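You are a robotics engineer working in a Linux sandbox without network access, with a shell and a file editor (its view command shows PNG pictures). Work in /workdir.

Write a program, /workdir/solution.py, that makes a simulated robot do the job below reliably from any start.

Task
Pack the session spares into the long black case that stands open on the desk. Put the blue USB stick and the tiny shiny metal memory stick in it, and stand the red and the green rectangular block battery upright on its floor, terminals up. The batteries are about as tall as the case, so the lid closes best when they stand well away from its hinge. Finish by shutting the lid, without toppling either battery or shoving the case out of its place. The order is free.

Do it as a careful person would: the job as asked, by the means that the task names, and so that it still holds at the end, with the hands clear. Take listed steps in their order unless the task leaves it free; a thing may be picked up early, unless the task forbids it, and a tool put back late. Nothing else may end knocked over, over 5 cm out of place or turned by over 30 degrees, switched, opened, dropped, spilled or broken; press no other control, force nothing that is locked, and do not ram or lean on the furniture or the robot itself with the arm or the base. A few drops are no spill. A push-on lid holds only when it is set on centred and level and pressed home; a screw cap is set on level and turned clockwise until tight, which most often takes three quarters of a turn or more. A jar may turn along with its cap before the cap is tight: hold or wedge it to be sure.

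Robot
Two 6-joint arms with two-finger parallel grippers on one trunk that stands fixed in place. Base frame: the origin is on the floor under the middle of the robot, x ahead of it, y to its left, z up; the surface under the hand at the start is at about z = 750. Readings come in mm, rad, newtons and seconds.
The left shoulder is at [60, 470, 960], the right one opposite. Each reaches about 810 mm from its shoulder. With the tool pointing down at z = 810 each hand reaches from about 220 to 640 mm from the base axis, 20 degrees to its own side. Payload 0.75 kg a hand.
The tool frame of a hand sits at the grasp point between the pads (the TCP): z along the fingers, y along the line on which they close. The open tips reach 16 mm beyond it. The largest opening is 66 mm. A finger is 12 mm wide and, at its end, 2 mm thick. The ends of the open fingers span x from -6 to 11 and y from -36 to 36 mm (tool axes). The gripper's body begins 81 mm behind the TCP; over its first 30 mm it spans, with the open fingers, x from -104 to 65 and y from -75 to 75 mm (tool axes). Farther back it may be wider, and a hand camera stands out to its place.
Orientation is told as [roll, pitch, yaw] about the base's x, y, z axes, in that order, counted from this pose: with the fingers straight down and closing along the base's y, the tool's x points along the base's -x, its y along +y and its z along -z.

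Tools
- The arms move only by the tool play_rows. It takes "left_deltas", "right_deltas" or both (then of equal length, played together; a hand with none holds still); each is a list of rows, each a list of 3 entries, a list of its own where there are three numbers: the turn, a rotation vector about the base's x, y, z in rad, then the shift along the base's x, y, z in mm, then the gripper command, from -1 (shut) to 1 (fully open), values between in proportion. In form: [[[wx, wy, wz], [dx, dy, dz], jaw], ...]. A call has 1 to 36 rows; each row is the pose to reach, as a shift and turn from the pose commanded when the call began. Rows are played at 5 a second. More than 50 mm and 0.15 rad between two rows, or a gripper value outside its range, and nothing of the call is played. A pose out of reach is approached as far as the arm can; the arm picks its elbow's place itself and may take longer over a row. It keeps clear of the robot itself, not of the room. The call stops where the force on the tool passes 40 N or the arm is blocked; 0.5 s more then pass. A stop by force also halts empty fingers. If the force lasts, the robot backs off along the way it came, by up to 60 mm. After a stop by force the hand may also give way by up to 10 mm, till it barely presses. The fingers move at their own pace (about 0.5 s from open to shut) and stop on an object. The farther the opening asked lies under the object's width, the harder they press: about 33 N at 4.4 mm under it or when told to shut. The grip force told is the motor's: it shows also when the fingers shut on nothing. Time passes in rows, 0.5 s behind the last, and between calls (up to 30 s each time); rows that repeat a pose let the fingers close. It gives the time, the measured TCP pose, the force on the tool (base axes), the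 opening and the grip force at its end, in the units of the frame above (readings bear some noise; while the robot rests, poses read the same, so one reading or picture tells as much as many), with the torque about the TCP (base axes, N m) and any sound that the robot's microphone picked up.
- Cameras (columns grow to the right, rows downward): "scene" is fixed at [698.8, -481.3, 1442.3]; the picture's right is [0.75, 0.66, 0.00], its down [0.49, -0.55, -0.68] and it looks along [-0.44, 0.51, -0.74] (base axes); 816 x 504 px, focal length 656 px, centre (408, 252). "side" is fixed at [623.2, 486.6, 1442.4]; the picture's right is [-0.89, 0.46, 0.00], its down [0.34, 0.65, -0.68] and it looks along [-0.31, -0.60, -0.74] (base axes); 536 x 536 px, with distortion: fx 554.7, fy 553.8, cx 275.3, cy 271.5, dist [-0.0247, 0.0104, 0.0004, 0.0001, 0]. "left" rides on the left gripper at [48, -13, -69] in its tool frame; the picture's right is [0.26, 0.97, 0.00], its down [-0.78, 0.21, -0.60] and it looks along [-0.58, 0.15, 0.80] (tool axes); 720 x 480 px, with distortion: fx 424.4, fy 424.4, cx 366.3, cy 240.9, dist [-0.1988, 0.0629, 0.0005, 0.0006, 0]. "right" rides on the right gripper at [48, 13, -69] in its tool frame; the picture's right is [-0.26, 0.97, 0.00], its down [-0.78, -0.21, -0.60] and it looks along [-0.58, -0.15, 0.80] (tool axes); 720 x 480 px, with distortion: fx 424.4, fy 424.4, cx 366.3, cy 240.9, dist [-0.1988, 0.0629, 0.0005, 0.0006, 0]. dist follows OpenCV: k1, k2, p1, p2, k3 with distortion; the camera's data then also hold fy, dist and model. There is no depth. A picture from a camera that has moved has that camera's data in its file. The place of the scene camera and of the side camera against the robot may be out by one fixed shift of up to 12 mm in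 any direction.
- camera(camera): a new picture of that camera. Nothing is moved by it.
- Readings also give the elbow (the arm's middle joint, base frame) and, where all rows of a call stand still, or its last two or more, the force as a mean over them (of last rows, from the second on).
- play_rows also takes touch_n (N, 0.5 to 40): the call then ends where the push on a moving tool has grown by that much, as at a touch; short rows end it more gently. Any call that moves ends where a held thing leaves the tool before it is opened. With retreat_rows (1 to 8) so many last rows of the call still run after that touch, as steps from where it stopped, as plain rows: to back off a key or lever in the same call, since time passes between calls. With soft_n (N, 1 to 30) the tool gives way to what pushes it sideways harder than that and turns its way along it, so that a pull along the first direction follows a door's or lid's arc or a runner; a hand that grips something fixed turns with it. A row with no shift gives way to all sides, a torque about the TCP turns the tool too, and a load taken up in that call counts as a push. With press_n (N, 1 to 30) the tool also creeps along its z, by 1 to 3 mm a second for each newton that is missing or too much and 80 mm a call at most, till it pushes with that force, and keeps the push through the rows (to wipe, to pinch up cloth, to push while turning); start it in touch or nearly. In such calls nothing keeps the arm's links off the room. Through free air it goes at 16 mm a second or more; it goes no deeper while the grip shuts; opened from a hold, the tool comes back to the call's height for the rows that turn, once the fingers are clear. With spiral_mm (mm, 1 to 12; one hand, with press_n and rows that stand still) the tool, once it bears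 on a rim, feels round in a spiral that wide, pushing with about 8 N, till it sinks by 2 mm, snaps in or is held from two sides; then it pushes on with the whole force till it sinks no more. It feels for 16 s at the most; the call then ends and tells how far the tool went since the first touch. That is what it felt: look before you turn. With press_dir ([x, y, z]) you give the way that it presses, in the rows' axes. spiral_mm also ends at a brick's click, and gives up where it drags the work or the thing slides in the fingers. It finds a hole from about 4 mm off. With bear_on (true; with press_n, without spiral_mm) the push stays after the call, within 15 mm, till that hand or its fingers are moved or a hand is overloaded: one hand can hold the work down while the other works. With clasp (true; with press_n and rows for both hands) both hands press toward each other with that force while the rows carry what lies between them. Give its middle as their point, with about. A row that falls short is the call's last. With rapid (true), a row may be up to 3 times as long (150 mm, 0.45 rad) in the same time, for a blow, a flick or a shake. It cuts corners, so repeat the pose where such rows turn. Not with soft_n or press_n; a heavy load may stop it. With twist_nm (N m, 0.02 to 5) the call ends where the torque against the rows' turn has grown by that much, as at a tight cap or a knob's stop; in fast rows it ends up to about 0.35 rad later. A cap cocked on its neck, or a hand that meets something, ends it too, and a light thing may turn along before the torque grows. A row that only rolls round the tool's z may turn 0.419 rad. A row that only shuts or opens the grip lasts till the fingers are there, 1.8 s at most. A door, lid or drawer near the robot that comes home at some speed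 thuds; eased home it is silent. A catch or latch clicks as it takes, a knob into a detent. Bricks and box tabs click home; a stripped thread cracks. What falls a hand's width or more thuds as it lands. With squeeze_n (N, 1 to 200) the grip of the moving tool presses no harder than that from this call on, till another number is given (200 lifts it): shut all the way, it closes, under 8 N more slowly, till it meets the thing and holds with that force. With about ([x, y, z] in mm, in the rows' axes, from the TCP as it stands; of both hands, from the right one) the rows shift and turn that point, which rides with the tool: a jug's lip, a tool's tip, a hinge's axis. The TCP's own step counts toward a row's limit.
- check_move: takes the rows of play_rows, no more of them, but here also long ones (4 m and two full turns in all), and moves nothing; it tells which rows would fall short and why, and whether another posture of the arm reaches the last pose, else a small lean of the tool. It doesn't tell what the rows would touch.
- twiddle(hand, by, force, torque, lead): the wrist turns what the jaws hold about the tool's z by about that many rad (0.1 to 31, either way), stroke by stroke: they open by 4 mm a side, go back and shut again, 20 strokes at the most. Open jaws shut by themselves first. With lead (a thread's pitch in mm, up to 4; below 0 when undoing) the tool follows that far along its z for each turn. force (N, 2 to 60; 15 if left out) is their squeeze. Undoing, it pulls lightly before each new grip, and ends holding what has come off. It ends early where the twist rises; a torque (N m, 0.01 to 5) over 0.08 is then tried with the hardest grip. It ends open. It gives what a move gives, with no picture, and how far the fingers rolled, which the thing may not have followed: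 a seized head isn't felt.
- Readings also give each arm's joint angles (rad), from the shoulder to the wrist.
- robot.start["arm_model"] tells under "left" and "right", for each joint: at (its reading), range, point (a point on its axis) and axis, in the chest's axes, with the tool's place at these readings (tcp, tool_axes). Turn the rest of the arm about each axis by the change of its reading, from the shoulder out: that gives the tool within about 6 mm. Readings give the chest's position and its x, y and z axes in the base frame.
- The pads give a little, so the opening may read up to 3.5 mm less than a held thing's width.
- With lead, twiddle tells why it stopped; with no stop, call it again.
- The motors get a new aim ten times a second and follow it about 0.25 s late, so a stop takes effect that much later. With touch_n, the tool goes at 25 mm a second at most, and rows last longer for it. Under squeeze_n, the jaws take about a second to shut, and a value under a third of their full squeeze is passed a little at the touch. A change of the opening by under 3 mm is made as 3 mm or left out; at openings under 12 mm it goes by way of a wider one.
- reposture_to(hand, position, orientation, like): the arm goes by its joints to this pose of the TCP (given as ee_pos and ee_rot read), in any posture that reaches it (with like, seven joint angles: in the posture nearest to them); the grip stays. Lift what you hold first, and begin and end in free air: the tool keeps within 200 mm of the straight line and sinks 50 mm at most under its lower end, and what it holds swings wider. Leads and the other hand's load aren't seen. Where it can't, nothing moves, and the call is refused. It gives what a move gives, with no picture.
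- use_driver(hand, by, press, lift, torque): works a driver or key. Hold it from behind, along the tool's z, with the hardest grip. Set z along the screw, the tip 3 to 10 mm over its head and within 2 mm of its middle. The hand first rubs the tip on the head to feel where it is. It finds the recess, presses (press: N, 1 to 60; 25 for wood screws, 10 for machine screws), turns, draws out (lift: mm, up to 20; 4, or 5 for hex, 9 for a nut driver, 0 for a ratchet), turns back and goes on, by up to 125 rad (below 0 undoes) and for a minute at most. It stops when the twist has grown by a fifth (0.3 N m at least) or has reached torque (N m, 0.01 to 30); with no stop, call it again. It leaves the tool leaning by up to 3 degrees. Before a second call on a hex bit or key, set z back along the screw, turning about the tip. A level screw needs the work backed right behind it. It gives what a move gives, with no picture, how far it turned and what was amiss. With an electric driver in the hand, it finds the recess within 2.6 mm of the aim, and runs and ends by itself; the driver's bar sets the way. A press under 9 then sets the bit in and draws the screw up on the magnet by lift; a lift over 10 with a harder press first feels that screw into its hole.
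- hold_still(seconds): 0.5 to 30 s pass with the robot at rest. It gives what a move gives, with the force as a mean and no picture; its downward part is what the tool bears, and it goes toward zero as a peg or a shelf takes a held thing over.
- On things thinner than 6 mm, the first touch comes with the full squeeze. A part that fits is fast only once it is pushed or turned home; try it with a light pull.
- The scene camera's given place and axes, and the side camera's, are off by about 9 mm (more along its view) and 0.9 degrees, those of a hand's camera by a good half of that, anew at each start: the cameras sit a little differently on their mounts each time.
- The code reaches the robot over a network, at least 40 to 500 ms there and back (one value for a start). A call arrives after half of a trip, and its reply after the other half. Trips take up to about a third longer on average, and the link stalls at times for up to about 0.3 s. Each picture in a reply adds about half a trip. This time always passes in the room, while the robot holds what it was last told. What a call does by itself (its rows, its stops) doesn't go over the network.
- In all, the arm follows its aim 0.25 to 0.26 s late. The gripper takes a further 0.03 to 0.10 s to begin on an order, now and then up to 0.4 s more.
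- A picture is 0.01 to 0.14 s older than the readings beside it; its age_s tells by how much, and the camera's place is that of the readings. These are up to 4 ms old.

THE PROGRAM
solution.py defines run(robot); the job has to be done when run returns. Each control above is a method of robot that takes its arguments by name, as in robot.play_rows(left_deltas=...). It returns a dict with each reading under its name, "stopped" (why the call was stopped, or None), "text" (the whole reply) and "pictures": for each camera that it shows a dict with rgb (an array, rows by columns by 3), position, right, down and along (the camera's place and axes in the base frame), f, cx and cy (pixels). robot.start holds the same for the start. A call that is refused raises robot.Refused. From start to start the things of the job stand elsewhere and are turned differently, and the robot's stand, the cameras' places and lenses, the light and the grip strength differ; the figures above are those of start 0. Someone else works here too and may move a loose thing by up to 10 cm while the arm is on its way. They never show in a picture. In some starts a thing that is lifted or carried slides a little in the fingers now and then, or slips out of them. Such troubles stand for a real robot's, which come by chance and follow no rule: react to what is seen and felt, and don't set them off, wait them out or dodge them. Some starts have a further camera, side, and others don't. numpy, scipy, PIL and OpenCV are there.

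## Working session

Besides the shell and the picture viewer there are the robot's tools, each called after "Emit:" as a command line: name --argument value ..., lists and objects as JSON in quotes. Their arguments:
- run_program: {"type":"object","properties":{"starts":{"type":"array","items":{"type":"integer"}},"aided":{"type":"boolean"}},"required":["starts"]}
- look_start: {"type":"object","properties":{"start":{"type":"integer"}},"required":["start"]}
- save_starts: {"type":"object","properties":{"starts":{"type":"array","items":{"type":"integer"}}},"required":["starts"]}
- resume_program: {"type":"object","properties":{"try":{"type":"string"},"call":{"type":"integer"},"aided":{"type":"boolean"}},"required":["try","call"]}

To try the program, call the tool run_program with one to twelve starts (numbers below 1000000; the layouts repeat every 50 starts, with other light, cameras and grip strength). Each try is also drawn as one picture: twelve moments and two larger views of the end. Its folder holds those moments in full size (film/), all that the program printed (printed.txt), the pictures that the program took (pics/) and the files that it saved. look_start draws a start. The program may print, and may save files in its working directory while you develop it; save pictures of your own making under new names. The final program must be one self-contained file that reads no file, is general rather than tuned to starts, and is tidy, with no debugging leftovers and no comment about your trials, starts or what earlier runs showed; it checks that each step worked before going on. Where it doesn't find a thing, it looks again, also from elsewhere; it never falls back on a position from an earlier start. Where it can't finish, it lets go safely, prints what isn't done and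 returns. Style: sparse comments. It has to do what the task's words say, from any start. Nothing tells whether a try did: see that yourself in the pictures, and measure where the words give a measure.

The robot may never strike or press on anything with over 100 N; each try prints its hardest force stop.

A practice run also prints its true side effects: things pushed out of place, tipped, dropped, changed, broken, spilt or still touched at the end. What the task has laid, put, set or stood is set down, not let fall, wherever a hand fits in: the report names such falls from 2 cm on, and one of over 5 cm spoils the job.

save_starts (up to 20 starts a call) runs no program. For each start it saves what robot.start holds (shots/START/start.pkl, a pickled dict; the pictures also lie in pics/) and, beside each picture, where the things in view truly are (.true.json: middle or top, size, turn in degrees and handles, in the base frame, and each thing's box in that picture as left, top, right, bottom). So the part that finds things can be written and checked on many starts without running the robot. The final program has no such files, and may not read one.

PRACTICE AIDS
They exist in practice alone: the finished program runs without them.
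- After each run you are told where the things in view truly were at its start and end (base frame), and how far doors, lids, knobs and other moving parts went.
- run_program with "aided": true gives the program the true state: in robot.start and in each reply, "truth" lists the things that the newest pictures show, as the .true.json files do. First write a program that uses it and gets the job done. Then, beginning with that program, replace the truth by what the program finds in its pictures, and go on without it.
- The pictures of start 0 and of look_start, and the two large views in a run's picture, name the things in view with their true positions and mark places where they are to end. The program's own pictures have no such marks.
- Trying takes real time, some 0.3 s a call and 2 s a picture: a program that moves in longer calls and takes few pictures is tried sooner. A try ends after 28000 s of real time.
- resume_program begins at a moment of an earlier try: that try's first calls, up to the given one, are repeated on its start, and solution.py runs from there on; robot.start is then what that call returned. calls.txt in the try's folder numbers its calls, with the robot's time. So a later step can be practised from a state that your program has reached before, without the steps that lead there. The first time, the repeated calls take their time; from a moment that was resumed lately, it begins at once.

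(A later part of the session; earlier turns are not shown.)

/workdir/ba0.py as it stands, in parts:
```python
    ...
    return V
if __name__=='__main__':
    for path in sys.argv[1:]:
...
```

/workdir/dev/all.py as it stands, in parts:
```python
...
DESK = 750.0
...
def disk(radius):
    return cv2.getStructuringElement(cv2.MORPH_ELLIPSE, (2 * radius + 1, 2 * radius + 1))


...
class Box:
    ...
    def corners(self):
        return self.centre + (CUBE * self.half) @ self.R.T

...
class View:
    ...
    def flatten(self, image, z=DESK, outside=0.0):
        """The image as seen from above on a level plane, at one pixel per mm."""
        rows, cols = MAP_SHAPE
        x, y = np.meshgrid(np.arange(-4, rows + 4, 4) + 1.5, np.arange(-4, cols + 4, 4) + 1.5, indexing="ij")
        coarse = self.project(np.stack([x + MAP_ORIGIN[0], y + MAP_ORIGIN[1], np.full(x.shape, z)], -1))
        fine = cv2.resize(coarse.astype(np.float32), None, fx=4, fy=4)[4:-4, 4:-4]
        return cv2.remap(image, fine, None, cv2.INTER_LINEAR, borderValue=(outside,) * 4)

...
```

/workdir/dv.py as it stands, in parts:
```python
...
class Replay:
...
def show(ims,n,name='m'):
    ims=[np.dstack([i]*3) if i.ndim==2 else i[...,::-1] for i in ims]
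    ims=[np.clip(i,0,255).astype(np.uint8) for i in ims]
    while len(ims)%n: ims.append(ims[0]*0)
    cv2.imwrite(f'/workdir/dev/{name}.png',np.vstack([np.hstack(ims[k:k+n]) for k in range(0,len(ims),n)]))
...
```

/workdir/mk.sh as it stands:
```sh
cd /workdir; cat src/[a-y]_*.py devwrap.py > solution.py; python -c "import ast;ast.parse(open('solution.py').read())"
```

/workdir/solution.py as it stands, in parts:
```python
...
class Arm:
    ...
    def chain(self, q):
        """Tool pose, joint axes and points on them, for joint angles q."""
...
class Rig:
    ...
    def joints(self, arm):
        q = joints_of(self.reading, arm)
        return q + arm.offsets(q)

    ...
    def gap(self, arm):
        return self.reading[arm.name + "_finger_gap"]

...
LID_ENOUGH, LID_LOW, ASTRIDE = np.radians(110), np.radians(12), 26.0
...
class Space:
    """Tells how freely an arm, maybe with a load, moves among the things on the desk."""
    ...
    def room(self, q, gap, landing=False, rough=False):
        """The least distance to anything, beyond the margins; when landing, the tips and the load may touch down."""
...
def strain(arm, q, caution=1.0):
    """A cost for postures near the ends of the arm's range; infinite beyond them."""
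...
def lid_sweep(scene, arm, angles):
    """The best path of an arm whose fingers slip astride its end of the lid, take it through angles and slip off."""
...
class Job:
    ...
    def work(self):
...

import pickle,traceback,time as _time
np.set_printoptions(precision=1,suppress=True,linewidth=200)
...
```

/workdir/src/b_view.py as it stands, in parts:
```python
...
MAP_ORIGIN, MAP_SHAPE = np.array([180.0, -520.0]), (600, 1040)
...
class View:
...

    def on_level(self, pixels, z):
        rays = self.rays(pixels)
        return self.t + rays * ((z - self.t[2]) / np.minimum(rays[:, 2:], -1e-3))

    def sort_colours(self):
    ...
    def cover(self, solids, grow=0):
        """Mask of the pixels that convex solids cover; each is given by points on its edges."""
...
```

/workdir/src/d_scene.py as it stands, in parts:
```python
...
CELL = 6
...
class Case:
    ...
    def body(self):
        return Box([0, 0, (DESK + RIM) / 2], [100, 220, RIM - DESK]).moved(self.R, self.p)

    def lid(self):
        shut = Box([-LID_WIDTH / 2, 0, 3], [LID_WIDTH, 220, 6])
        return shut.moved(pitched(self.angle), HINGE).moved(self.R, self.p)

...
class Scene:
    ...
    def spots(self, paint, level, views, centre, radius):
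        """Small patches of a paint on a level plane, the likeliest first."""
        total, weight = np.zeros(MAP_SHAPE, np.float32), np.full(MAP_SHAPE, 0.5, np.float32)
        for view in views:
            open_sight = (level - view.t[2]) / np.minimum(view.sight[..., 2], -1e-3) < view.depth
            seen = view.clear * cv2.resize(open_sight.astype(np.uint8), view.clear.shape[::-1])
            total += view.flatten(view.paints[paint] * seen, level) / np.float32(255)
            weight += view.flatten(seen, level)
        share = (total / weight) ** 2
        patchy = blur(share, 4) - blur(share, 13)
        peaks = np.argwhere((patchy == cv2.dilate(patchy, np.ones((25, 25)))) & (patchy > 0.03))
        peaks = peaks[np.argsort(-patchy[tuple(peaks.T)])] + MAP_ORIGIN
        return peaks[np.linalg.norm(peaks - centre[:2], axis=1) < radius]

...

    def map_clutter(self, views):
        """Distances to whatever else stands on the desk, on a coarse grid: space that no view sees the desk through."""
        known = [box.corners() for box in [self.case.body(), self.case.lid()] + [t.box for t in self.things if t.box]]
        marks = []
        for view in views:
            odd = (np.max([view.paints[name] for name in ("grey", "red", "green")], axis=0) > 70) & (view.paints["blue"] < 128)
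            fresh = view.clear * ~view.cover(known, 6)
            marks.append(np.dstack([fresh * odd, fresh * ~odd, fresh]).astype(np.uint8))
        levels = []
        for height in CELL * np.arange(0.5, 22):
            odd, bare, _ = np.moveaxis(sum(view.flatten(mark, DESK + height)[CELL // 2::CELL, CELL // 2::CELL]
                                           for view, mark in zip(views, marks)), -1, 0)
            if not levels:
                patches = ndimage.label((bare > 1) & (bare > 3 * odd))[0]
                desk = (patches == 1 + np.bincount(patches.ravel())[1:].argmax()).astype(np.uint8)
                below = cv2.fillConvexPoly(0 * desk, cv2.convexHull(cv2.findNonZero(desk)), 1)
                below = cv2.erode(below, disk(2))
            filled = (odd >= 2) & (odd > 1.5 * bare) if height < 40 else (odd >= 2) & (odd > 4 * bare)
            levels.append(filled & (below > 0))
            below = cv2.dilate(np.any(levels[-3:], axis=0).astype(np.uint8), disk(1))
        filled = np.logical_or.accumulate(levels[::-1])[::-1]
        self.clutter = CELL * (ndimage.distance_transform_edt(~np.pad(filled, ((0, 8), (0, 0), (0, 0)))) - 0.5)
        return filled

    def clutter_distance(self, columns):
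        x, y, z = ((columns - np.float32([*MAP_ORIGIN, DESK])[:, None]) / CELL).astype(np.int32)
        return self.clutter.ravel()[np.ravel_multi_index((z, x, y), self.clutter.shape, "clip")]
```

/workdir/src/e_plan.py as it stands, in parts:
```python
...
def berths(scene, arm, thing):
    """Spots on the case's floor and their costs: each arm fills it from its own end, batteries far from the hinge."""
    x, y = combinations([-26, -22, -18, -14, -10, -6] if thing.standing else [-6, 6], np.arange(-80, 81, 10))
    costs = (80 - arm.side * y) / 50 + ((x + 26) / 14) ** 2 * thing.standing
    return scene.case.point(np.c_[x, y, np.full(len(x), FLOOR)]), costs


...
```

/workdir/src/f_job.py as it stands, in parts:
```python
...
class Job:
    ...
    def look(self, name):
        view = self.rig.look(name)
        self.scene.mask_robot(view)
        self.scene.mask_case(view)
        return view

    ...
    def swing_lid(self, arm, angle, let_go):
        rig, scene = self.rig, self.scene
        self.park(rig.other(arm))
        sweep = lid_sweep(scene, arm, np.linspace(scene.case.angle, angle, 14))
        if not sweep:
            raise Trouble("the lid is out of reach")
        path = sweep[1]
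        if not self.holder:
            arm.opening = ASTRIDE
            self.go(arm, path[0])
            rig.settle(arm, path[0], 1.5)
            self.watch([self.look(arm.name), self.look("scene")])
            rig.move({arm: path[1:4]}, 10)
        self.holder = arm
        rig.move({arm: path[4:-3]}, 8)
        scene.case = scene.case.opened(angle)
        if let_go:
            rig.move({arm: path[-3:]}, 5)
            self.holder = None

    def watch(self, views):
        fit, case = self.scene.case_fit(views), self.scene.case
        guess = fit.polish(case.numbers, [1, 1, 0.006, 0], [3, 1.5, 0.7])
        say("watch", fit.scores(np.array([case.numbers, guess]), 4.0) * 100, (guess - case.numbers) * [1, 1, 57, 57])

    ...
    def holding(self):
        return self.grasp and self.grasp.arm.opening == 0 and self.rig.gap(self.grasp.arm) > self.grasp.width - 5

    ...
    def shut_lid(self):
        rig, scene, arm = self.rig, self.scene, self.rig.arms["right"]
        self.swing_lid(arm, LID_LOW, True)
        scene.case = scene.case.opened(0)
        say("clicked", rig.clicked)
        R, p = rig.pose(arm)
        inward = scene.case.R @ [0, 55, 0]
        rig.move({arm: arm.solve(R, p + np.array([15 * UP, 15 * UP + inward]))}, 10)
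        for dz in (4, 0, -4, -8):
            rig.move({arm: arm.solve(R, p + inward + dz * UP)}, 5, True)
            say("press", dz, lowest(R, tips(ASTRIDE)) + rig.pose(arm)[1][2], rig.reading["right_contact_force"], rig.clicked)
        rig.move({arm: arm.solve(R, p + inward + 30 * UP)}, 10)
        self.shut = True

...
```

View /workdir/runs/014_start2/film.png

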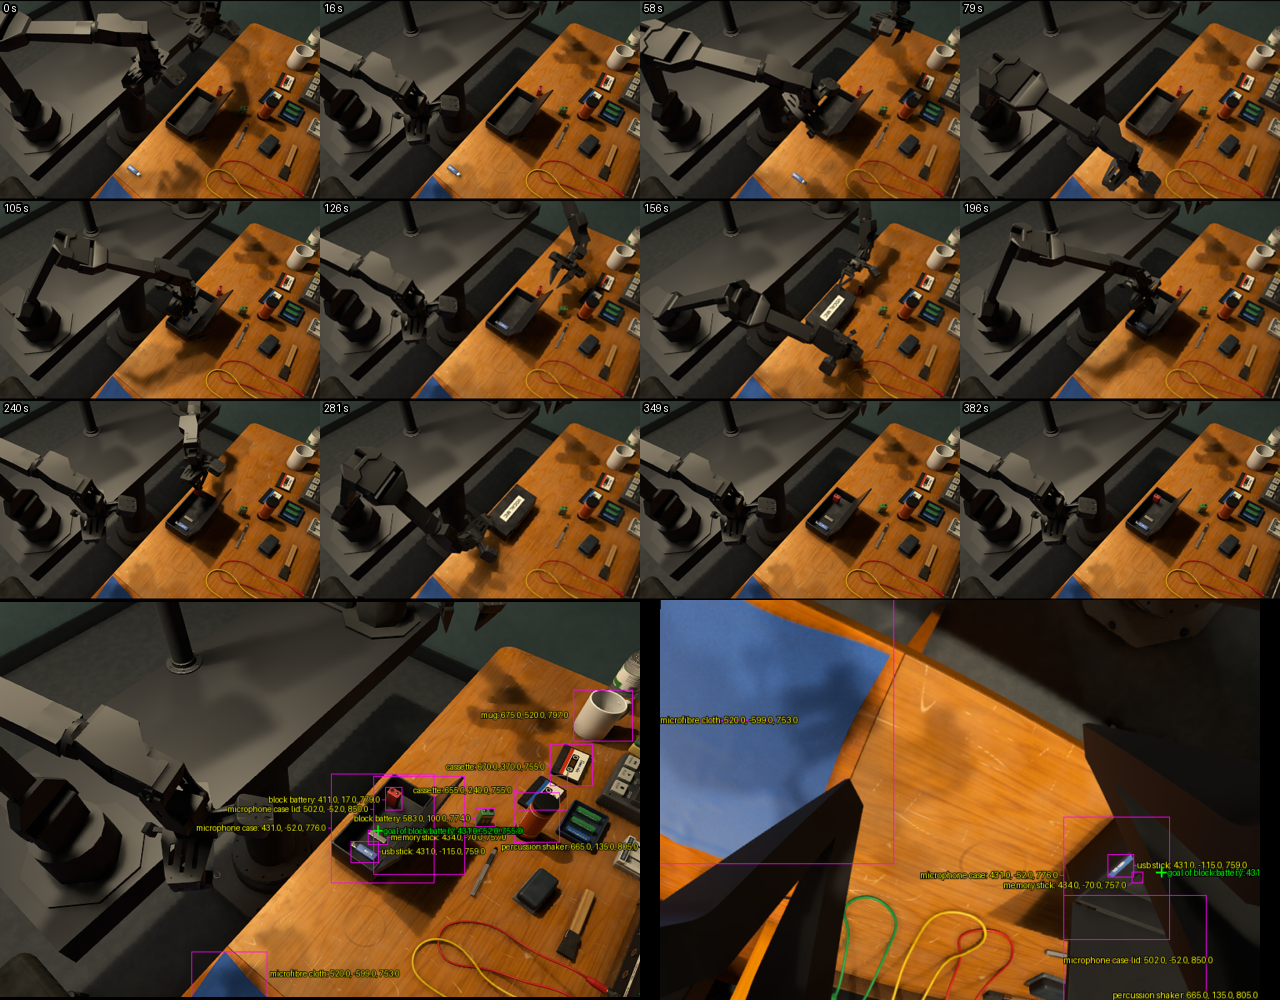

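```bash
cd /workdir; cat >> dv.py <<'E'
def replayed(run,stop):
    """run the run's own solution offline up to a call; returns its namespace and job"""
    s=open(f'/workdir/runs/{run}/solution.py').read().split('import pickle,traceback')[0]
    G={'say':lambda *a:None,'__name__':'sol'}; exec(compile(s,f'/workdir/runs/{run}/solution.py','exec'),G)
    job=G['Job'](Replay(run,stop))
    try: job.work()
    except End as e: print('ended at',e)
    return G,job
E
cat > t9.py <<'E'
exec(open('dv.py').read())
G,job=replayed('014_start2',143); globals().update({k:v for k,v in G.items() if k not in('say','__name__')})
sc=job.scene; arm=job.rig.arms['right']
cost,path=lid_sweep(sc,arm,np.linspace(sc.case.angle,LID_LOW,14))
sp=Space(sc,arm); print(cost,sp.room(path[:5],26),sp.room(job.rig.joints(arm),66),sp.room(path[:5],66),strain(arm,path[:5]),arm.opening,job.rig.gap(arm))
print(arm.chain(path[0])[:2])
E
time python t9.py
```

```text
the USB stick is not where it was
stopped in row 9 (left hand): the held thing left the tool; the commanded pose is now the measured one
no free way for the right arm
ended at 143
1.362993523223592 [11.37 11.82  6.93  6.63 -2.55] 11.373546489791295 [11.37 12.48 11.74 11.37 11.74] [0. 0. 0. 0. 0.] 26.0 65.8
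(array([[ 0.37,  0.93, -0.02],
       [ 0.44, -0.16,  0.88],
       [ 0.82, -0.34, -0.47]]), array([ 517.32, -202.06,  881.51]))
real	0m53.969s
user	1m1.230s
sys	0m0.799s
```

```bash
cd /workdir; cat > t9.py <<'E'
exec(open('dv.py').read())
G,job=replayed('014_start2',143); globals().update({k:v for k,v in G.items() if k not in('say','__name__')})
job.rig.robot=None
sc=job.scene
H=(sc.clutter<0).sum(0)
V=job.rig.calibration.views[-10:]
print([v.name for v in V],H.max())
im=cv2.applyColorMap(cv2.resize((H*11).astype(np.uint8),None,fx=6,fy=6,interpolation=0),cv2.COLORMAP_JET)[:600,:1038,::-1]
v=[v for v in V if v.name=='scene'][0]
fl=v.flatten(v.rgb)[:600,:1038]
show([im,fl//2+im//2],1)
E
time python t9.py
```

```text
the USB stick is not where it was
stopped in row 9 (left hand): the held thing left the tool; the commanded pose is now the measured one
no free way for the right arm
ended at 143
['left', 'right', 'left', 'right', 'left', 'right', 'left', 'right', 'scene', 'side'] 22
real	0m58.391s
user	1m6.089s
sys	0m0.768s
```

View /workdir/dev/m.png

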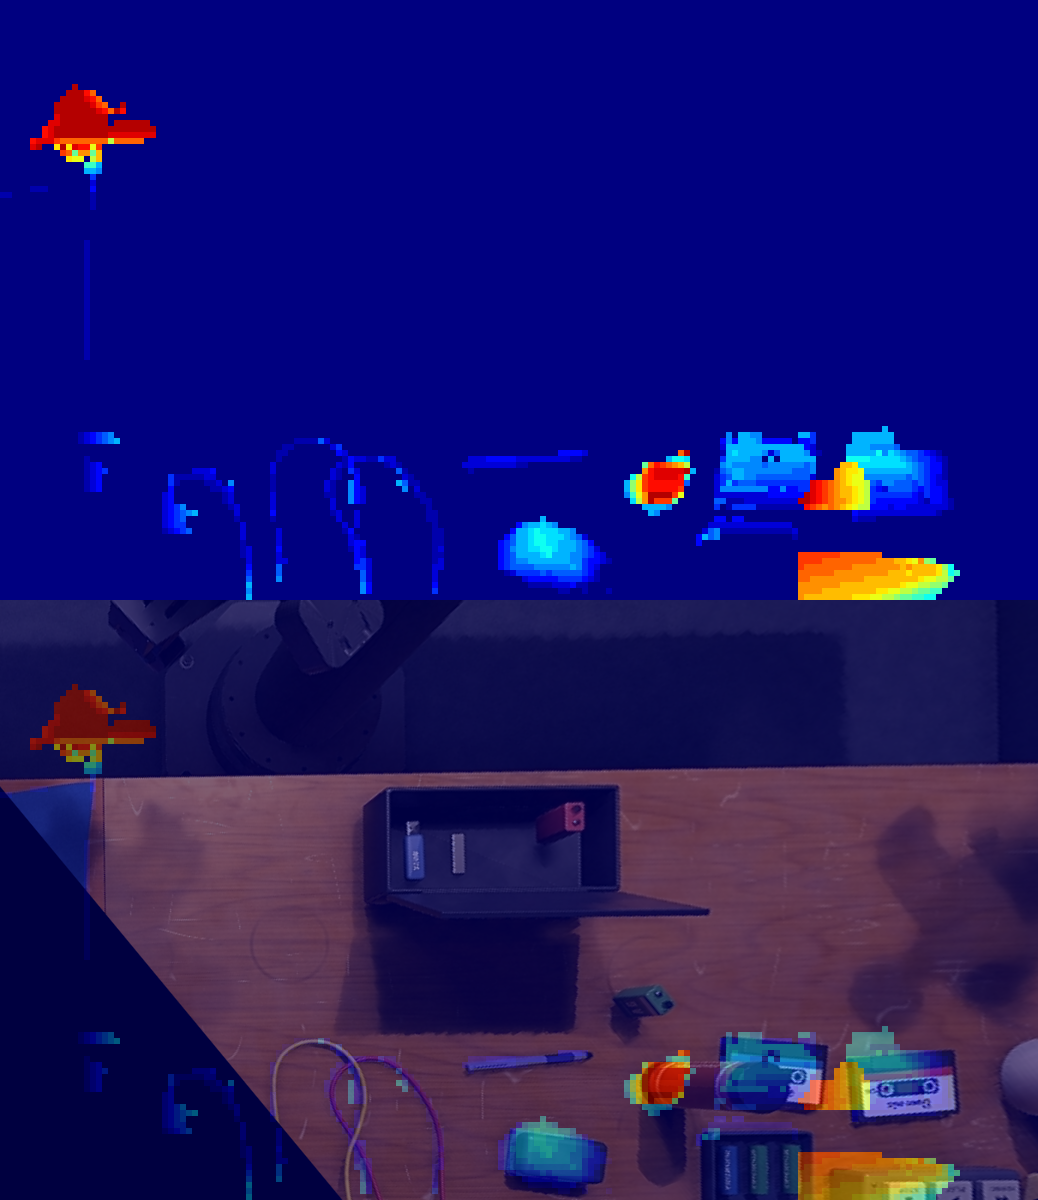

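```bash
cd /workdir; python - <<'E'
p='src/d_scene.py'; s=open(p).read()
a=s.index("    def map_clutter"); 
s=s[:a]+'''    def map_clutter(self, views):
        """Distances to whatever else stands on the desk, on a coarse grid: space that no view sees the desk through."""
        known = [box.corners() for box in [self.case.body(), self.case.lid()] + [t.box for t in self.things if t.box]]
        marks = []
        for view in views:
            odd = (np.max([view.paints[name] for name in ("grey", "red", "green")], axis=0) > 70) & (view.paints["blue"] < 128)
            fresh = view.clear * ~view.cover(known, 6)
            marks.append(np.dstack([fresh * odd, fresh * ~odd]).astype(np.uint8))

        def votes(height):
            flat = [view.flatten(mark, DESK + height)[CELL // 2::CELL, CELL // 2::CELL] for view, mark in zip(views, marks)]
            return np.moveaxis(sum(flat), -1, 0)

        odd, bare = votes(0)
        patches = ndimage.label((bare > 1) & (bare > 3 * odd))[0]
        desk = (patches == 1 + np.bincount(patches.ravel())[1:].argmax()).astype(np.uint8)
        below = desk = cv2.erode(cv2.fillConvexPoly(0 * desk, cv2.convexHull(cv2.findNonZero(desk)), 1), disk(2))
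        self.front = MAP_ORIGIN[0] + CELL * np.median(desk.argmax(0)[desk.any(0)])
        for view, mark in zip(views, marks):
            on_desk = view.t[0] + view.sight[..., 0] * view.reach(DESK) > self.front
            mark *= cv2.resize(on_desk.astype(np.uint8), mark.shape[1::-1])[..., None]
        levels = []
        for height in CELL * np.arange(0.5, 22):
            odd, bare = votes(height)
            levels.append((odd >= 2) & (odd > (1.5 if height < 40 else 4) * bare) & (below * desk > 0))
            below = cv2.dilate(np.any(levels[-3:], axis=0).astype(np.uint8), disk(1))
        filled = np.logical_or.accumulate(levels[::-1])[::-1]
        self.clutter = CELL * (ndimage.distance_transform_edt(~np.pad(filled, ((0, 12), (0, 0), (0, 0)))) - 0.5)

    def clutter_distance(self, columns):
        x, y, z = ((columns - np.float32([*MAP_ORIGIN, DESK])[:, None]) / CELL).astype(np.int32)
        return self.clutter.ravel()[np.ravel_multi_index((z, x, y), self.clutter.shape, "clip")]
'''
s=s.replace("open_sight = (level - view.t[2]) / np.minimum(view.sight[..., 2], -1e-3) < view.depth\n            seen = view.clear * cv2.resize(open_sight.astype(np.uint8), view.clear.shape[::-1])",
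"seen = view.clear * cv2.resize((view.reach(level) < view.depth).astype(np.uint8), view.clear.shape[::-1])")
open(p,'w').write(s)
p='src/b_view.py'; s=open(p).read()
s=s.replace('''    def on_level(self, pixels, z):
        rays = self.rays(pixels)
        return self.t + rays * ((z - self.t[2]) / np.minimum(rays[:, 2:], -1e-3))
''','''    def reach(self, z):
        """The depth at which each line of sight comes down to a level."""
        return (z - self.t[2]) / np.minimum(self.sight[..., 2], -1e-3)
''')
open(p,'w').write(s)
p='src/e_plan.py'; s=open(p).read()
s=s.replace("if thing.standing else [-6, 6]","if thing.standing else [-6, 0, 6]")
open(p,'w').write(s)
p='src/f_job.py'; s=open(p).read()
s=s.replace("for dz in (4, 0, -4, -8):","for dz in (4, 0, -4):")
s=s.replace("""        self.watch([self.look(arm.name), self.look("scene")])
        if not self.holding():""","""        self.watch([self.look(name) for name in [arm.name] + rig.fixed])
        if not self.holding():""")
open(p,'w').write(s)
E
grep -n on_level src/*.py; sh mk.sh
```

```text
(no output)
```

Emit:
run_program --starts '[5,6,8,9,10,11,13,14,15,16]' --aided true

```text
start 5: the program ran to its end; ended at 335 s after 127 calls; force stops 0; side effects: none; picture: runs/015_start5/film.png
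truly, at the start (base frame, mm): usb stick middle [410.0, -332.0, 754.0], turned 130.0 degrees; microphone case inside top [380.0, 0.0, 755.0], turned -90.0 degrees; memory stick middle [499.0, -284.0, 752.0], turned -99.0 degrees; block battery middle [342.0, 163.0, 774.0], turned 143.0 degrees; block battery middle [435.0, 150.0, 774.0], turned 96.0 degrees; microphone case lid middle [455.0, 0.0, 848.0], turned to 115.0 degrees (shut 0.0, open 115.0); microphone case middle [380.0, 0.0, 776.0], turned -90.0 degrees; yellow patch lead middle [680.0, -164.0, 769.0]; percussion shaker middle [615.0, 185.0, 805.0], turned -90.0 degrees; touch stylus middle [590.0, 49.0, 754.0], turned -85.0 degrees; red patch lead middle [688.0, -87.0, 769.0]; green patch lead middle [699.0, -266.0, 771.0]; cassette middle [605.0, 290.0, 755.0], turned -96.0 degrees; headphone lead middle [724.0, -352.0, 786.0]
truly, at the end (base frame, mm): usb stick middle [377.0, -48.0, 759.0], turned -180.0 degrees; microphone case inside top [382.0, 3.0, 755.0], turned -90.0 degrees; memory stick middle [390.0, -8.0, 757.0], turned 0.0 degrees; block battery middle [358.0, 71.0, 779.0], turned 1.0 degrees; block battery middle [362.0, 22.0, 779.0], turned -180.0 degrees; microphone case lid middle [380.0, 3.0, 806.0], turned to 1.0 degrees (shut 0.0, open 115.0); microfibre cloth middle [470.0, -549.0, 753.0], its own corners [[305.0, -380.0, 753.0], [303.0, -703.0, 754.0], [626.0, -711.0, 753.0], [628.0, -388.0, 755.0]], 100% lying open; cassette middle [605.0, 290.0, 755.0], turned -96.0 degrees; percussion shaker middle [615.0, 185.0, 805.0], turned -90.0 degrees; microphone case middle [382.0, 3.0, 776.0], turned -90.0 degrees; green patch lead middle [699.0, -266.0, 771.0]
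truly, parts that move: microphone case lid turns from 0 (shut) to 115 (open) degrees: 115 at the start, 0.9 to 115 on the way, 1 at the end; tape stop key slides from 0 (shut) to 4 (open) mm: -0 at the start, -0 to -0 on the way, -0 at the end; tape play key slides from 0 (shut) to 4 (open) mm: -0 at the start, -0 to -0 on the way, -0 at the end
the memory stick is not where it was

start 6: the program ran to its end; ended at 327 s after 137 calls; force stops 0; side effects: none; picture: runs/015_start6/film.png
truly, at the start (base frame, mm): usb stick middle [452.0, -206.0, 754.0], turned 27.0 degrees; microphone case inside top [380.0, 0.0, 755.0], turned -90.0 degrees; memory stick middle [416.0, -329.0, 752.0], turned 60.0 degrees; block battery middle [417.0, 145.0, 774.0], turned 59.0 degrees; block battery middle [551.0, 89.0, 774.0], turned 100.0 degrees; microphone case lid middle [455.0, 0.0, 848.0], turned to 115.0 degrees (shut 0.0, open 115.0); microphone case middle [380.0, 0.0, 776.0], turned -90.0 degrees; percussion shaker middle [615.0, 185.0, 805.0], turned -90.0 degrees; touch stylus middle [590.0, 49.0, 754.0], turned -85.0 degrees; cassette middle [605.0, 290.0, 755.0], turned -96.0 degrees; screen cleaning pad middle [685.0, 70.0, 764.0], turned -98.0 degrees
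truly, at the end (base frame, mm): usb stick middle [372.0, -48.0, 759.0], turned -180.0 degrees; microphone case inside top [381.0, 2.0, 755.0], turned -90.0 degrees; memory stick middle [383.0, -8.0, 757.0], turned 179.0 degrees; block battery middle [364.0, 71.0, 779.0], turned 179.0 degrees; block battery middle [370.0, 19.0, 779.0], turned 89.0 degrees; microphone case lid middle [379.0, 2.0, 806.0], turned to 1.1 degrees (shut 0.0, open 115.0); microfibre cloth middle [470.0, -549.0, 753.0], its own corners [[305.0, -380.0, 753.0], [303.0, -703.0, 754.0], [626.0, -711.0, 753.0], [628.0, -388.0, 755.0]], 100% lying open; cassette middle [605.0, 290.0, 755.0], turned -96.0 degrees; cassette middle [620.0, 420.0, 755.0], turned -86.0 degrees; mug middle [625.0, 570.0, 797.0], turned 50.0 degrees; percussion shaker middle [615.0, 185.0, 805.0], turned -90.0 degrees; microphone case middle [381.0, 2.0, 776.0], turned -90.0 degrees; green patch lead middle [699.0, -266.0, 771.0]; lid middle [630.0, 690.0, 960.0], turned -90.0 degrees
truly, parts that move: microphone case lid turns from 0 (shut) to 115 (open) degrees: 115 at the start, 1 to 115 on the way, 1.1 at the end; tape stop key slides from 0 (shut) to 4 (open) mm: -0 at the start, -0 to -0 on the way, -0 at the end; tape play key slides from 0 (shut) to 4 (open) mm: -0 at the start, -0 to -0 on the way, -0 at the end
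the memory stick is not where it was

start 8: the program ran to its end; ended at 371 s after 155 calls; force stops 0; side effects: none; picture: runs/015_start8/film.png
truly, at the start (base frame, mm): usb stick middle [357.0, -188.0, 754.0], turned 39.0 degrees; microphone case inside top [380.0, 0.0, 755.0], turned -90.0 degrees; memory stick middle [391.0, -259.0, 752.0], turned -45.0 degrees; block battery middle [431.0, 197.0, 774.0], turned 113.0 degrees; block battery middle [527.0, 93.0, 774.0], turned 80.0 degrees; microphone case lid middle [455.0, 0.0, 848.0], turned to 115.0 degrees (shut 0.0, open 115.0); microphone case middle [380.0, 0.0, 776.0], turned -90.0 degrees; percussion shaker middle [615.0, 185.0, 805.0], turned -90.0 degrees; touch stylus middle [590.0, 49.0, 754.0], turned -85.0 degrees
truly, at the end (base frame, mm): usb stick middle [385.0, -48.0, 759.0], turned -1.0 degrees; microphone case inside top [381.0, 3.0, 755.0], turned -90.0 degrees; memory stick middle [388.0, -8.0, 757.0], turned -1.0 degrees; block battery middle [360.0, 71.0, 779.0], turned -180.0 degrees; block battery middle [359.0, 20.0, 779.0], turned 92.0 degrees; microphone case lid middle [379.0, 3.0, 806.0], turned to 1.0 degrees (shut 0.0, open 115.0); microfibre cloth middle [470.0, -549.0, 753.0], its own corners [[305.0, -380.0, 753.0], [303.0, -703.0, 754.0], [626.0, -711.0, 753.0], [628.0, -388.0, 755.0]], 100% lying open; cassette middle [605.0, 290.0, 755.0], turned -96.0 degrees; cassette middle [620.0, 420.0, 755.0], turned -86.0 degrees; percussion shaker middle [615.0, 185.0, 805.0], turned -90.0 degrees; mug middle [625.0, 570.0, 797.0], turned 50.0 degrees; microphone case middle [381.0, 3.0, 776.0], turned -90.0 degrees; tape stop key middle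 [722.0, 376.0, 795.0], slid to -0.0 (shut 0.0, open 4.0); green patch lead middle [699.0, -266.0, 771.0]; tape play key middle [722.0, 420.0, 795.0], slid to -0.0 (shut 0.0, open 4.0); rechargeable battery middle [700.0, 300.0, 761.0], turned 0.0 degrees
truly, parts that move: microphone case lid turns from 0 (shut) to 115 (open) degrees: 115 at the start, 0.8 to 115 on the way, 1 at the end; tape stop key slides from 0 (shut) to 4 (open) mm: -0 at the start, -0 to -0 on the way, -0 at the end; tape play key slides from 0 (shut) to 4 (open) mm: -0 at the start, -0 to -0 on the way, -0 at the end; tape rewind key slides from 0 (shut) to 4 (open) mm: -0 at the start, -0 to -0 on the way, -0 at the end
the USB stick is not where it was

start 9: the program ran to its end; ended at 233 s after 104 calls; force stops 0; side effects: none; picture: runs/015_start9/film.png
truly, at the start (base frame, mm): usb stick middle [450.0, -164.0, 754.0], turned -74.0 degrees; microphone case inside top [380.0, 0.0, 755.0], turned -90.0 degrees; memory stick middle [403.0, -251.0, 752.0], turned 76.0 degrees; block battery middle [363.0, 219.0, 774.0], turned 147.0 degrees; block battery middle [542.0, 179.0, 774.0], turned -52.0 degrees; microphone case lid middle [455.0, 0.0, 848.0], turned to 115.0 degrees (shut 0.0, open 115.0); microphone case middle [380.0, 0.0, 776.0], turned -90.0 degrees
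truly, at the end (base frame, mm): usb stick middle [377.0, -57.0, 759.0], turned 165.0 degrees; memory stick middle [387.0, -19.0, 757.0], turned 180.0 degrees; block battery middle [357.0, 70.0, 779.0], turned 0.0 degrees; block battery middle [354.0, 8.0, 779.0], turned -97.0 degrees; microphone case lid middle [379.0, 2.0, 806.0], turned to 1.0 degrees (shut 0.0, open 115.0); microfibre cloth middle [471.0, -549.0, 753.0], its own corners [[305.0, -379.0, 753.0], [303.0, -703.0, 754.0], [626.0, -711.0, 753.0], [628.0, -388.0, 755.0]], 100% lying open; cassette middle [605.0, 290.0, 755.0], turned -96.0 degrees; cassette middle [620.0, 420.0, 755.0], turned -86.0 degrees; percussion shaker middle [615.0, 185.0, 805.0], turned -90.0 degrees; mug middle [625.0, 570.0, 797.0], turned 50.0 degrees; microphone case middle [381.0, 2.0, 776.0], turned -90.0 degrees; tape stop key middle [722.0, 376.0, 795.0], slid to -0.0 (shut 0.0, open 4.0); rechargeable battery middle [700.0, 301.0, 761.0], turned 0.0 degrees; tape play key middle [722.0, 420.0, 795.0], slid to -0.0 (shut 0.0, open 4.0); lid middle [630.0, 690.0, 960.0], turned -90.0 degrees; rechargeable battery middle [700.0, 269.0, 761.0], turned 0.0 degrees
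truly, parts that move: microphone case lid turns from 0 (shut) to 115 (open) degrees: 115 at the start, 0.8 to 115 on the way, 1 at the end; tape stop key slides from 0 (shut) to 4 (open) mm: -0 at the start, -0 to -0 on the way, -0 at the end; tape play key slides from 0 (shut) to 4 (open) mm: -0 at the start, -0 to -0 on the way, -0 at the end

start 10: the program ran to its end; ended at 277 s after 115 calls; force stops 0; side effects: none; picture: runs/015_start10/film.png
truly, at the start (base frame, mm): usb stick middle [431.0, -199.0, 754.0], turned -8.0 degrees; microphone case inside top [480.0, -50.0, 755.0], turned -90.0 degrees; memory stick middle [468.0, -259.0, 752.0], turned -17.0 degrees; block battery middle [455.0, 126.0, 774.0], turned 26.0 degrees; block battery middle [597.0, 183.0, 774.0], turned 43.0 degrees; microphone case lid middle [555.0, -50.0, 848.0], turned to 115.0 degrees (shut 0.0, open 115.0); microphone case middle [480.0, -50.0, 776.0], turned -90.0 degrees; percussion shaker middle [715.0, 135.0, 805.0], turned -90.0 degrees
truly, at the end (base frame, mm): usb stick middle [491.0, -109.0, 759.0], turned 2.0 degrees; microphone case inside top [482.0, -46.0, 755.0], turned -90.0 degrees; memory stick middle [485.0, -68.0, 757.0], turned 0.0 degrees; block battery middle [461.0, 22.0, 779.0], turned 1.0 degrees; block battery middle [474.0, 1.0, 779.0], turned 28.0 degrees; microphone case lid middle [480.0, -46.0, 806.0], turned to 1.2 degrees (shut 0.0, open 115.0); microfibre cloth middle [570.0, -599.0, 753.0], its own corners [[405.0, -430.0, 753.0], [403.0, -753.0, 754.0], [726.0, -761.0, 753.0], [728.0, -438.0, 755.0]], 100% lying open; microphone case middle [482.0, -46.0, 776.0], turned -90.0 degrees; cassette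 middle [720.0, 370.0, 755.0], turned -86.0 degrees
truly, parts that move: microphone case lid turns from 0 (shut) to 115 (open) degrees: 115 at the start, 0.9 to 115 on the way, 1.2 at the end

start 11: the program ran to its end; ended at 296 s after 121 calls; force stops 0; side effects: none; picture: runs/015_start11/film.png
truly, at the start (base frame, mm): usb stick middle [574.0, -227.0, 754.0], turned -159.0 degrees; microphone case inside top [430.0, 0.0, 755.0], turned -90.0 degrees; memory stick middle [408.0, -135.0, 752.0], turned 18.0 degrees; block battery middle [462.0, 145.0, 774.0], turned -151.0 degrees; block battery middle [585.0, 99.0, 774.0], turned -76.0 degrees; microphone case lid middle [505.0, 0.0, 848.0], turned to 115.0 degrees (shut 0.0, open 115.0); microphone case middle [430.0, 0.0, 776.0], turned -90.0 degrees; percussion shaker middle [665.0, 185.0, 805.0], turned -90.0 degrees; touch stylus middle [640.0, 50.0, 754.0], turned -85.0 degrees
truly, at the end (base frame, mm): usb stick middle [436.0, -59.0, 759.0], turned -9.0 degrees; microphone case inside top [432.0, 6.0, 755.0], turned -90.0 degrees; memory stick middle [437.0, -4.0, 757.0], turned -90.0 degrees; block battery middle [407.0, 65.0, 779.0], turned -83.0 degrees; block battery middle [410.0, 11.0, 779.0], turned 0.0 degrees; microphone case lid middle [430.0, 6.0, 806.0], turned to 1.0 degrees (shut 0.0, open 115.0); microfibre cloth middle [521.0, -549.0, 753.0], its own corners [[355.0, -379.0, 753.0], [353.0, -703.0, 754.0], [676.0, -711.0, 753.0], [678.0, -388.0, 755.0]], 100% lying open; cassette middle [655.0, 290.0, 755.0], turned -96.0 degrees; cassette middle [670.0, 420.0, 755.0], turned -86.0 degrees; mug middle [675.0, 570.0, 797.0], turned 50.0 degrees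; percussion shaker middle [665.0, 185.0, 805.0], turned -90.0 degrees; microphone case middle [432.0, 6.0, 776.0], turned -90.0 degrees
truly, parts that move: microphone case lid turns from 0 (shut) to 115 (open) degrees: 115 at the start, 0.8 to 115 on the way, 1 at the end

start 13: the program ran to its end; ended at 318 s after 113 calls; force stops 0; side effects: none; picture: runs/015_start13/film.png
truly, at the start (base frame, mm): usb stick middle [385.0, -244.0, 754.0], turned 114.0 degrees; microphone case inside top [430.0, 0.0, 755.0], turned -90.0 degrees; memory stick middle [533.0, -59.0, 752.0], turned -102.0 degrees; block battery middle [420.0, 219.0, 774.0], turned 11.0 degrees; block battery middle [510.0, 239.0, 774.0], turned 129.0 degrees; microphone case lid middle [505.0, 0.0, 848.0], turned to 115.0 degrees (shut 0.0, open 115.0); microphone case middle [430.0, 0.0, 776.0], turned -90.0 degrees; percussion shaker middle [665.0, 185.0, 805.0], turned -90.0 degrees; cassette middle [655.0, 290.0, 755.0], turned -96.0 degrees; touch stylus middle [640.0, 50.0, 754.0], turned -85.0 degrees; screen cleaning pad middle [735.0, 70.0, 764.0], turned -98.0 degrees; rechargeable battery middle [750.0, 239.0, 761.0], turned 0.0 degrees; cassette middle [670.0, 420.0, 755.0], turned -86.0 degrees
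truly, at the end (base frame, mm): usb stick middle [427.0, -51.0, 759.0], turned 179.0 degrees; microphone case inside top [433.0, -2.0, 755.0], turned -91.0 degrees; memory stick middle [436.0, -19.0, 757.0], turned 180.0 degrees; block battery middle [413.0, 72.0, 779.0], turned 179.0 degrees; block battery middle [411.0, 24.0, 779.0], turned -179.0 degrees; microphone case lid middle [431.0, -2.0, 806.0], turned to 1.0 degrees (shut 0.0, open 115.0); microfibre cloth middle [521.0, -549.0, 753.0], its own corners [[355.0, -379.0, 753.0], [353.0, -703.0, 754.0], [676.0, -711.0, 753.0], [678.0, -388.0, 755.0]], 100% lying open; cassette middle [655.0, 290.0, 755.0], turned -96.0 degrees; cassette middle [670.0, 420.0, 755.0], turned -86.0 degrees; percussion shaker middle [665.0, 185.0, 805.0], turned -90.0 degrees; microphone case middle [433.0, -2.0, 776.0], turned -91.0 degrees
truly, parts that move: microphone case lid turns from 0 (shut) to 115 (open) degrees: 115 at the start, 0.9 to 115 on the way, 1 at the end; second bay spring contact slides from 0 (shut) to 3 (open) mm: -0 at the start, -0 to -0 on the way, -0 at the end

start 14: the program ran to its end; ended at 379 s after 168 calls; force stops 0; side effects: block battery tipped; block battery was dropped, not set down; block battery was let fall 10 cm into its place; picture: runs/015_start14/film.png
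truly, at the start (base frame, mm): usb stick middle [328.0, -167.0, 754.0], turned 93.0 degrees; microphone case inside top [380.0, 0.0, 755.0], turned -90.0 degrees; memory stick middle [555.0, -306.0, 752.0], turned 111.0 degrees; block battery middle [315.0, 158.0, 774.0], turned -170.0 degrees; block battery middle [468.0, 144.0, 774.0], turned -65.0 degrees; microphone case lid middle [455.0, 0.0, 848.0], turned to 115.0 degrees (shut 0.0, open 115.0); microphone case middle [380.0, 0.0, 776.0], turned -90.0 degrees; percussion shaker middle [615.0, 185.0, 805.0], turned -90.0 degrees; touch stylus middle [590.0, 49.0, 754.0], turned -85.0 degrees; cassette middle [605.0, 290.0, 755.0], turned -96.0 degrees; screen cleaning pad middle [685.0, 70.0, 764.0], turned -98.0 degrees; yellow patch lead middle [680.0, -164.0, 769.0]
truly, at the end (base frame, mm): usb stick middle [373.0, -48.0, 759.0], turned 179.0 degrees; microphone case inside top [380.0, 1.0, 755.0], turned -90.0 degrees; memory stick middle [388.0, -11.0, 757.0], turned -1.0 degrees; block battery middle [361.0, 69.0, 779.0], turned 0.0 degrees; block battery middle [554.0, 174.0, 763.0], turned 153.0 degrees; microphone case lid middle [455.0, 1.0, 848.0], turned to 115.0 degrees (shut 0.0, open 115.0); microfibre cloth middle [470.0, -549.0, 753.0], its own corners [[305.0, -380.0, 753.0], [303.0, -703.0, 754.0], [626.0, -711.0, 753.0], [628.0, -388.0, 755.0]], 100% lying open; cassette middle [605.0, 290.0, 755.0], turned -96.0 degrees; cassette middle [620.0, 420.0, 755.0], turned -86.0 degrees; percussion shaker middle [616.0, 185.0, 805.0], turned -90.0 degrees; mug middle [625.0, 570.0, 797.0], turned 50.0 degrees; microphone case middle [380.0, 1.0, 776.0], turned -90.0 degrees; tape stop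 key middle [722.0, 376.0, 795.0], slid to -0.0 (shut 0.0, open 4.0); rechargeable battery middle [700.0, 300.0, 761.0], turned 0.0 degrees; green patch lead middle [699.0, -266.0, 771.0]; rechargeable battery middle [700.0, 268.0, 761.0], turned 0.0 degrees
truly, parts that move: microphone case lid turns from 0 (shut) to 115 (open) degrees: 115 at the start, 115 to 115 on the way, 115 at the end; tape stop key slides from 0 (shut) to 4 (open) mm: -0 at the start, -0 to -0 on the way, -0 at the end; cassette lid turns from 0 (shut) to 100 (open) degrees: -0 at the start, -0 to -0 on the way, -0 at the end; tape rewind key slides from 0 (shut) to 4 (open) mm: -0 at the start, -0 to -0 on the way, -0 at the end
the red battery is not where it was
the memory stick is not where it was
the green battery came down on something
stopped in row 17 (left hand): the held thing left the tool; the commanded pose is now the measured one

start 15: the program ran to its end; ended at 284 s after 127 calls; force stops 0; side effects: none; picture: runs/015_start15/film.png
truly, at the start (base frame, mm): usb stick middle [399.0, -157.0, 754.0], turned 78.0 degrees; microphone case inside top [380.0, 0.0, 755.0], turned -90.0 degrees; memory stick middle [463.0, -271.0, 752.0], turned -9.0 degrees; block battery middle [365.0, 228.0, 774.0], turned 42.0 degrees; block battery middle [457.0, 209.0, 774.0], turned -141.0 degrees; microphone case lid middle [455.0, 0.0, 848.0], turned to 115.0 degrees (shut 0.0, open 115.0); microphone case middle [380.0, 0.0, 776.0], turned -90.0 degrees; percussion shaker middle [615.0, 185.0, 805.0], turned -90.0 degrees; touch stylus middle [590.0, 49.0, 754.0], turned -85.0 degrees; cassette middle [605.0, 290.0, 755.0], turned -96.0 degrees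; yellow patch lead middle [680.0, -164.0, 769.0]
truly, at the end (base frame, mm): usb stick middle [373.0, -47.0, 759.0], turned 180.0 degrees; memory stick middle [388.0, -7.0, 757.0], turned -1.0 degrees; block battery middle [364.0, 71.0, 779.0], turned 0.0 degrees; block battery middle [359.0, 20.0, 779.0], turned 180.0 degrees; microphone case lid middle [379.0, 4.0, 806.0], turned to 1.0 degrees (shut 0.0, open 115.0); microfibre cloth middle [470.0, -549.0, 753.0], its own corners [[305.0, -380.0, 753.0], [303.0, -703.0, 754.0], [626.0, -711.0, 753.0], [628.0, -388.0, 755.0]], 100% lying open; cassette middle [605.0, 290.0, 755.0], turned -96.0 degrees; cassette middle [620.0, 420.0, 755.0], turned -86.0 degrees; mug middle [625.0, 570.0, 797.0], turned 50.0 degrees; percussion shaker middle [615.0, 185.0, 805.0], turned -90.0 degrees; microphone case middle [381.0, 4.0, 776.0], turned -90.0 degrees; green patch lead middle [699.0, -266.0, 771.0]; headphone lead middle [724.0, -352.0, 786.0]; lid middle [630.0, 690.0, 960.0], turned -90.0 degrees; tape stop key middle [722.0, 376.0, 795.0], slid to -0.0 (shut 0.0, open 4.0); tape play key middle [722.0, 420.0, 795.0], slid to -0.0 (shut 0.0, open 4.0)
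truly, parts that move: microphone case lid turns from 0 (shut) to 115 (open) degrees: 115 at the start, 0.9 to 115 on the way, 1 at the end; tape stop key slides from 0 (shut) to 4 (open) mm: -0 at the start, -0 to -0 on the way, -0 at the end; tape play key slides from 0 (shut) to 4 (open) mm: -0 at the start, -0 to -0 on the way, -0 at the end
the USB stick is not where it was

start 16: the program ran to its end; ended at 256 s after 110 calls; force stops 0; side effects: none; picture: runs/015_start16/film.png
truly, at the start (base frame, mm): usb stick middle [374.0, -219.0, 754.0], turned 160.0 degrees; microphone case inside top [380.0, 0.0, 755.0], turned -90.0 degrees; memory stick middle [486.0, -132.0, 752.0], turned -56.0 degrees; block battery middle [376.0, 171.0, 774.0], turned 102.0 degrees; block battery middle [454.0, 221.0, 774.0], turned 165.0 degrees; microphone case lid middle [455.0, 0.0, 848.0], turned to 115.0 degrees (shut 0.0, open 115.0); microphone case middle [380.0, 0.0, 776.0], turned -90.0 degrees; percussion shaker middle [615.0, 185.0, 805.0], turned -90.0 degrees; touch stylus middle [590.0, 50.0, 754.0], turned -85.0 degrees; cassette middle [605.0, 290.0, 755.0], turned -96.0 degrees; screen cleaning pad middle [685.0, 70.0, 764.0], turned -98.0 degrees
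truly, at the end (base frame, mm): usb stick middle [373.0, -47.0, 759.0], turned -180.0 degrees; microphone case inside top [380.0, 1.0, 755.0], turned -90.0 degrees; memory stick middle [386.0, -7.0, 757.0], turned -179.0 degrees; block battery middle [356.0, 68.0, 779.0], turned 0.0 degrees; block battery middle [366.0, 22.0, 779.0], turned 180.0 degrees; microphone case lid middle [378.0, 1.0, 806.0], turned to 1.1 degrees (shut 0.0, open 115.0); microfibre cloth middle [471.0, -549.0, 753.0], its own corners [[305.0, -379.0, 753.0], [303.0, -703.0, 754.0], [626.0, -711.0, 753.0], [628.0, -388.0, 755.0]], 100% lying open; cassette middle [605.0, 290.0, 755.0], turned -96.0 degrees; cassette middle [620.0, 420.0, 755.0], turned -86.0 degrees; percussion shaker middle [615.0, 185.0, 805.0], turned -90.0 degrees; mug middle [625.0, 570.0, 797.0], turned 50.0 degrees; microphone case middle [380.0, 1.0, 776.0], turned -90.0 degrees; tape stop key middle [722.0, 376.0, 795.0], slid to -0.0 (shut 0.0, open 4.0); rechargeable battery middle [700.0, 301.0, 761.0], turned 0.0 degrees; tape play key middle [722.0, 420.0, 795.0], slid to -0.0 (shut 0.0, open 4.0); lid middle [630.0, 690.0, 960.0], turned -90.0 degrees
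truly, parts that move: microphone case lid turns from 0 (shut) to 115 (open) degrees: 115 at the start, 0.9 to 115 on the way, 1.1 at the end; tape stop key slides from 0 (shut) to 4 (open) mm: -0 at the start, -0 to -0 on the way, -0 at the end; tape play key slides from 0 (shut) to 4 (open) mm: -0 at the start, -0 to -0 on the way, -0 at the end
```

```bash
cd /workdir; grep -v "T usb\|T memor\|find\|lid" runs/015_start14/out.txt | cut -c1-130 | sed -n '/choose the green/,$p' | head -40; for s in 9 10; do echo == $s; grep -v "T usb\|T memor\|find\|lid\|inspect\|press" runs/015_start$s/out.txt | cut -c1-130 | sed -n '/choose the green/,$p' | head -18; done
```

```text
136 313s choose the green battery True ((4.61 1.67 left False))
138 319s confirm the green battery 0.66 301.74 [-1.2  2.2  0. ]
141 325s confirm the green battery 0.95 377.37 [ 1.5 -0.8  0. ]
142 328s at grasp [ 0.3 -0.5 -0.9] (-9.90 7.60 5.20) 1.24 34.00
143 330s      T block [ 88. 142. 775.] -71.00 1 true-est 
143 330s gap 16.50 18.00
144 333s      T block [ 75. 175. 816.] -69.00 3 true-est [  1.4  -4.4 -10.2]
145 338s      T block [ -6.  19. 832.] 0.00 7 true-est [  6.8  -0.8 -13. ]
146 339s      T block [ -6.  19. 831.] 0.00 7 true-est [  6.6  -0.8 -12.8]
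147 340s      T block [ -7.  19. 830.] 0.00 7 true-est [  6.3  -1.  -12.4]
150 340s watch [13.1 13.7] [ 0.   0.8 -0.8  0. ]
151 344s      T block [ -5.  17. 779.] 0.00 2 true-est [  4.5  -0.6 -12.2]
151 344s down [ 4.  -2.3 12.3] (-2.20 7.10 14.60) 2.59 16.30
151 344s TROUBLE the green battery came down on something
152 350s      T block [-73. 393. 934.] -46.00 30 true-est [ -4.5   1.3 -12. ]
153 352s      T block [-29. 231. 936.] -1.00 30 true-est [ -4.2  -1.4 -11.7]
156 357s      T block [ 66. 265. 937.] -81.00 30 true-est [ -1.    2.6 -12.1]
159 361s      T block [202. 235. 941.] -143.00 43 true-est [  5.5   0.2 -11.9]
162 367s      T block [-71. 390. 932.] -46.00 21 true-est [ -3.2  -0.7 -15.2]
166 367s case [384.8   3.    0.    2. ] 0.10
167 375s   !! stopped in row 17 (left hand): the held thing left the tool; the commanded pose is now the measured one thud
167 375s      T block [174. 173. 763.] 153.00 90 true-est [ 163.9   70.3 -112.4]
167 375s TROUBLE stopped in row 17 (left hand): the held thing left the tool; the commanded pose is now the measured one
== 9
 65 149s choose the green battery True ((4.62 2.63 left False) (5.19 1.51 left True))
 67 153s confirm the green battery 0.91 354.69 [-0.8  0.8  0. ]
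 70 156s confirm the green battery 0.89 387.08 [0. 0. 0.]
 71 158s at grasp [ 0.2  0.5 -0.7] (-12.20 8.60 4.90) 2.38 48.28
 72 160s      T block [162. 175. 775.] -65.00 6 true-est 
 72 160s gap 25.80 26.00
 73 163s      T block [136. 175. 832.] -65.00 5 true-est [ 0.1 -5.8  1.2]
 74 167s      T block [-24.   7. 845.] -100.00 6 true-est [-2.8 -3.  -0.4]
 75 168s      T block [-24.   6. 842.] -99.00 6 true-est [-2.1 -2.2 -1.1]
 76 169s      T block [-24.   9. 840.] -100.00 5 true-est [-2.2 -2.1  0.4]
 77 170s      T block [-24.   9. 840.] -99.00 6 true-est [-2.8 -3.2 -0.5]
 80 170s watch [19.9 21.5] [ 0.  -0.7 -0.5  0. ]
 81 174s      T block [-27.   5. 782.] -100.00 6 true-est [-1.9 -2.6  0.6]
 81 174s down [-3.1 -2.4  2.4] (1.00 -2.80 3.40) 1.94 25.80
 82 177s      T block [-27.   6. 779.] -98.00 0 true-est [-2.7 -1.7 -1.4]
 82 177s put [-21.9  10.  779. ]
 94 205s watch [16.8 19.2] [ 0.   1.5 -1.5  0. ]
 98 222s clicked False
== 10
 75 175s choose the green battery True ((6.22 1.08 left False))
 77 181s confirm the green battery 0.91 372.56 [-0.2  0.8  0. ]
 80 187s confirm the green battery 0.76 403.03 [-0.8  0.   0. ]
 81 190s at grasp [-0.2  0.9 -0.2] (-17.10 9.40 5.60) 0.94 42.00
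 82 193s      T block [115. 229. 774.] 43.00 0 true-est 
 82 193s gap 25.70 26.00
 83 196s      T block [ 96. 251. 827.] 43.00 1 true-est [ 1.5 -3.6  0.8]
 84 200s      T block [ -5.  46. 851.] 27.00 1 true-est [-0.6 -2.8 -0.3]
 85 201s      T block [ -6.  46. 842.] 27.00 0 true-est [-0.6 -3.1  0.6]
 88 201s watch [14.6 17.7] [0.7 3.  0.5 0. ]
 89 207s      T block [ -9.  47. 779.] 27.00 0 true-est [-1.4 -2.8 -0.2]
 89 207s down [-1.5 -0.   0.2] (-3.30 3.60 5.60) 4.86 25.70
 90 209s put [ -6.   49.9 779. ]
105 246s watch [13.9 16.1] [ 1.5  1.5 -0.8  0. ]
109 265s clicked False
112 270s      T block [-21.  68. 779.] 1.00 0 true-est 
112 270s      T block [ -9.  46. 779.] 28.00 0 true-est 
112 270s      T (482.00 -46.00 776.00 -90.00)
```

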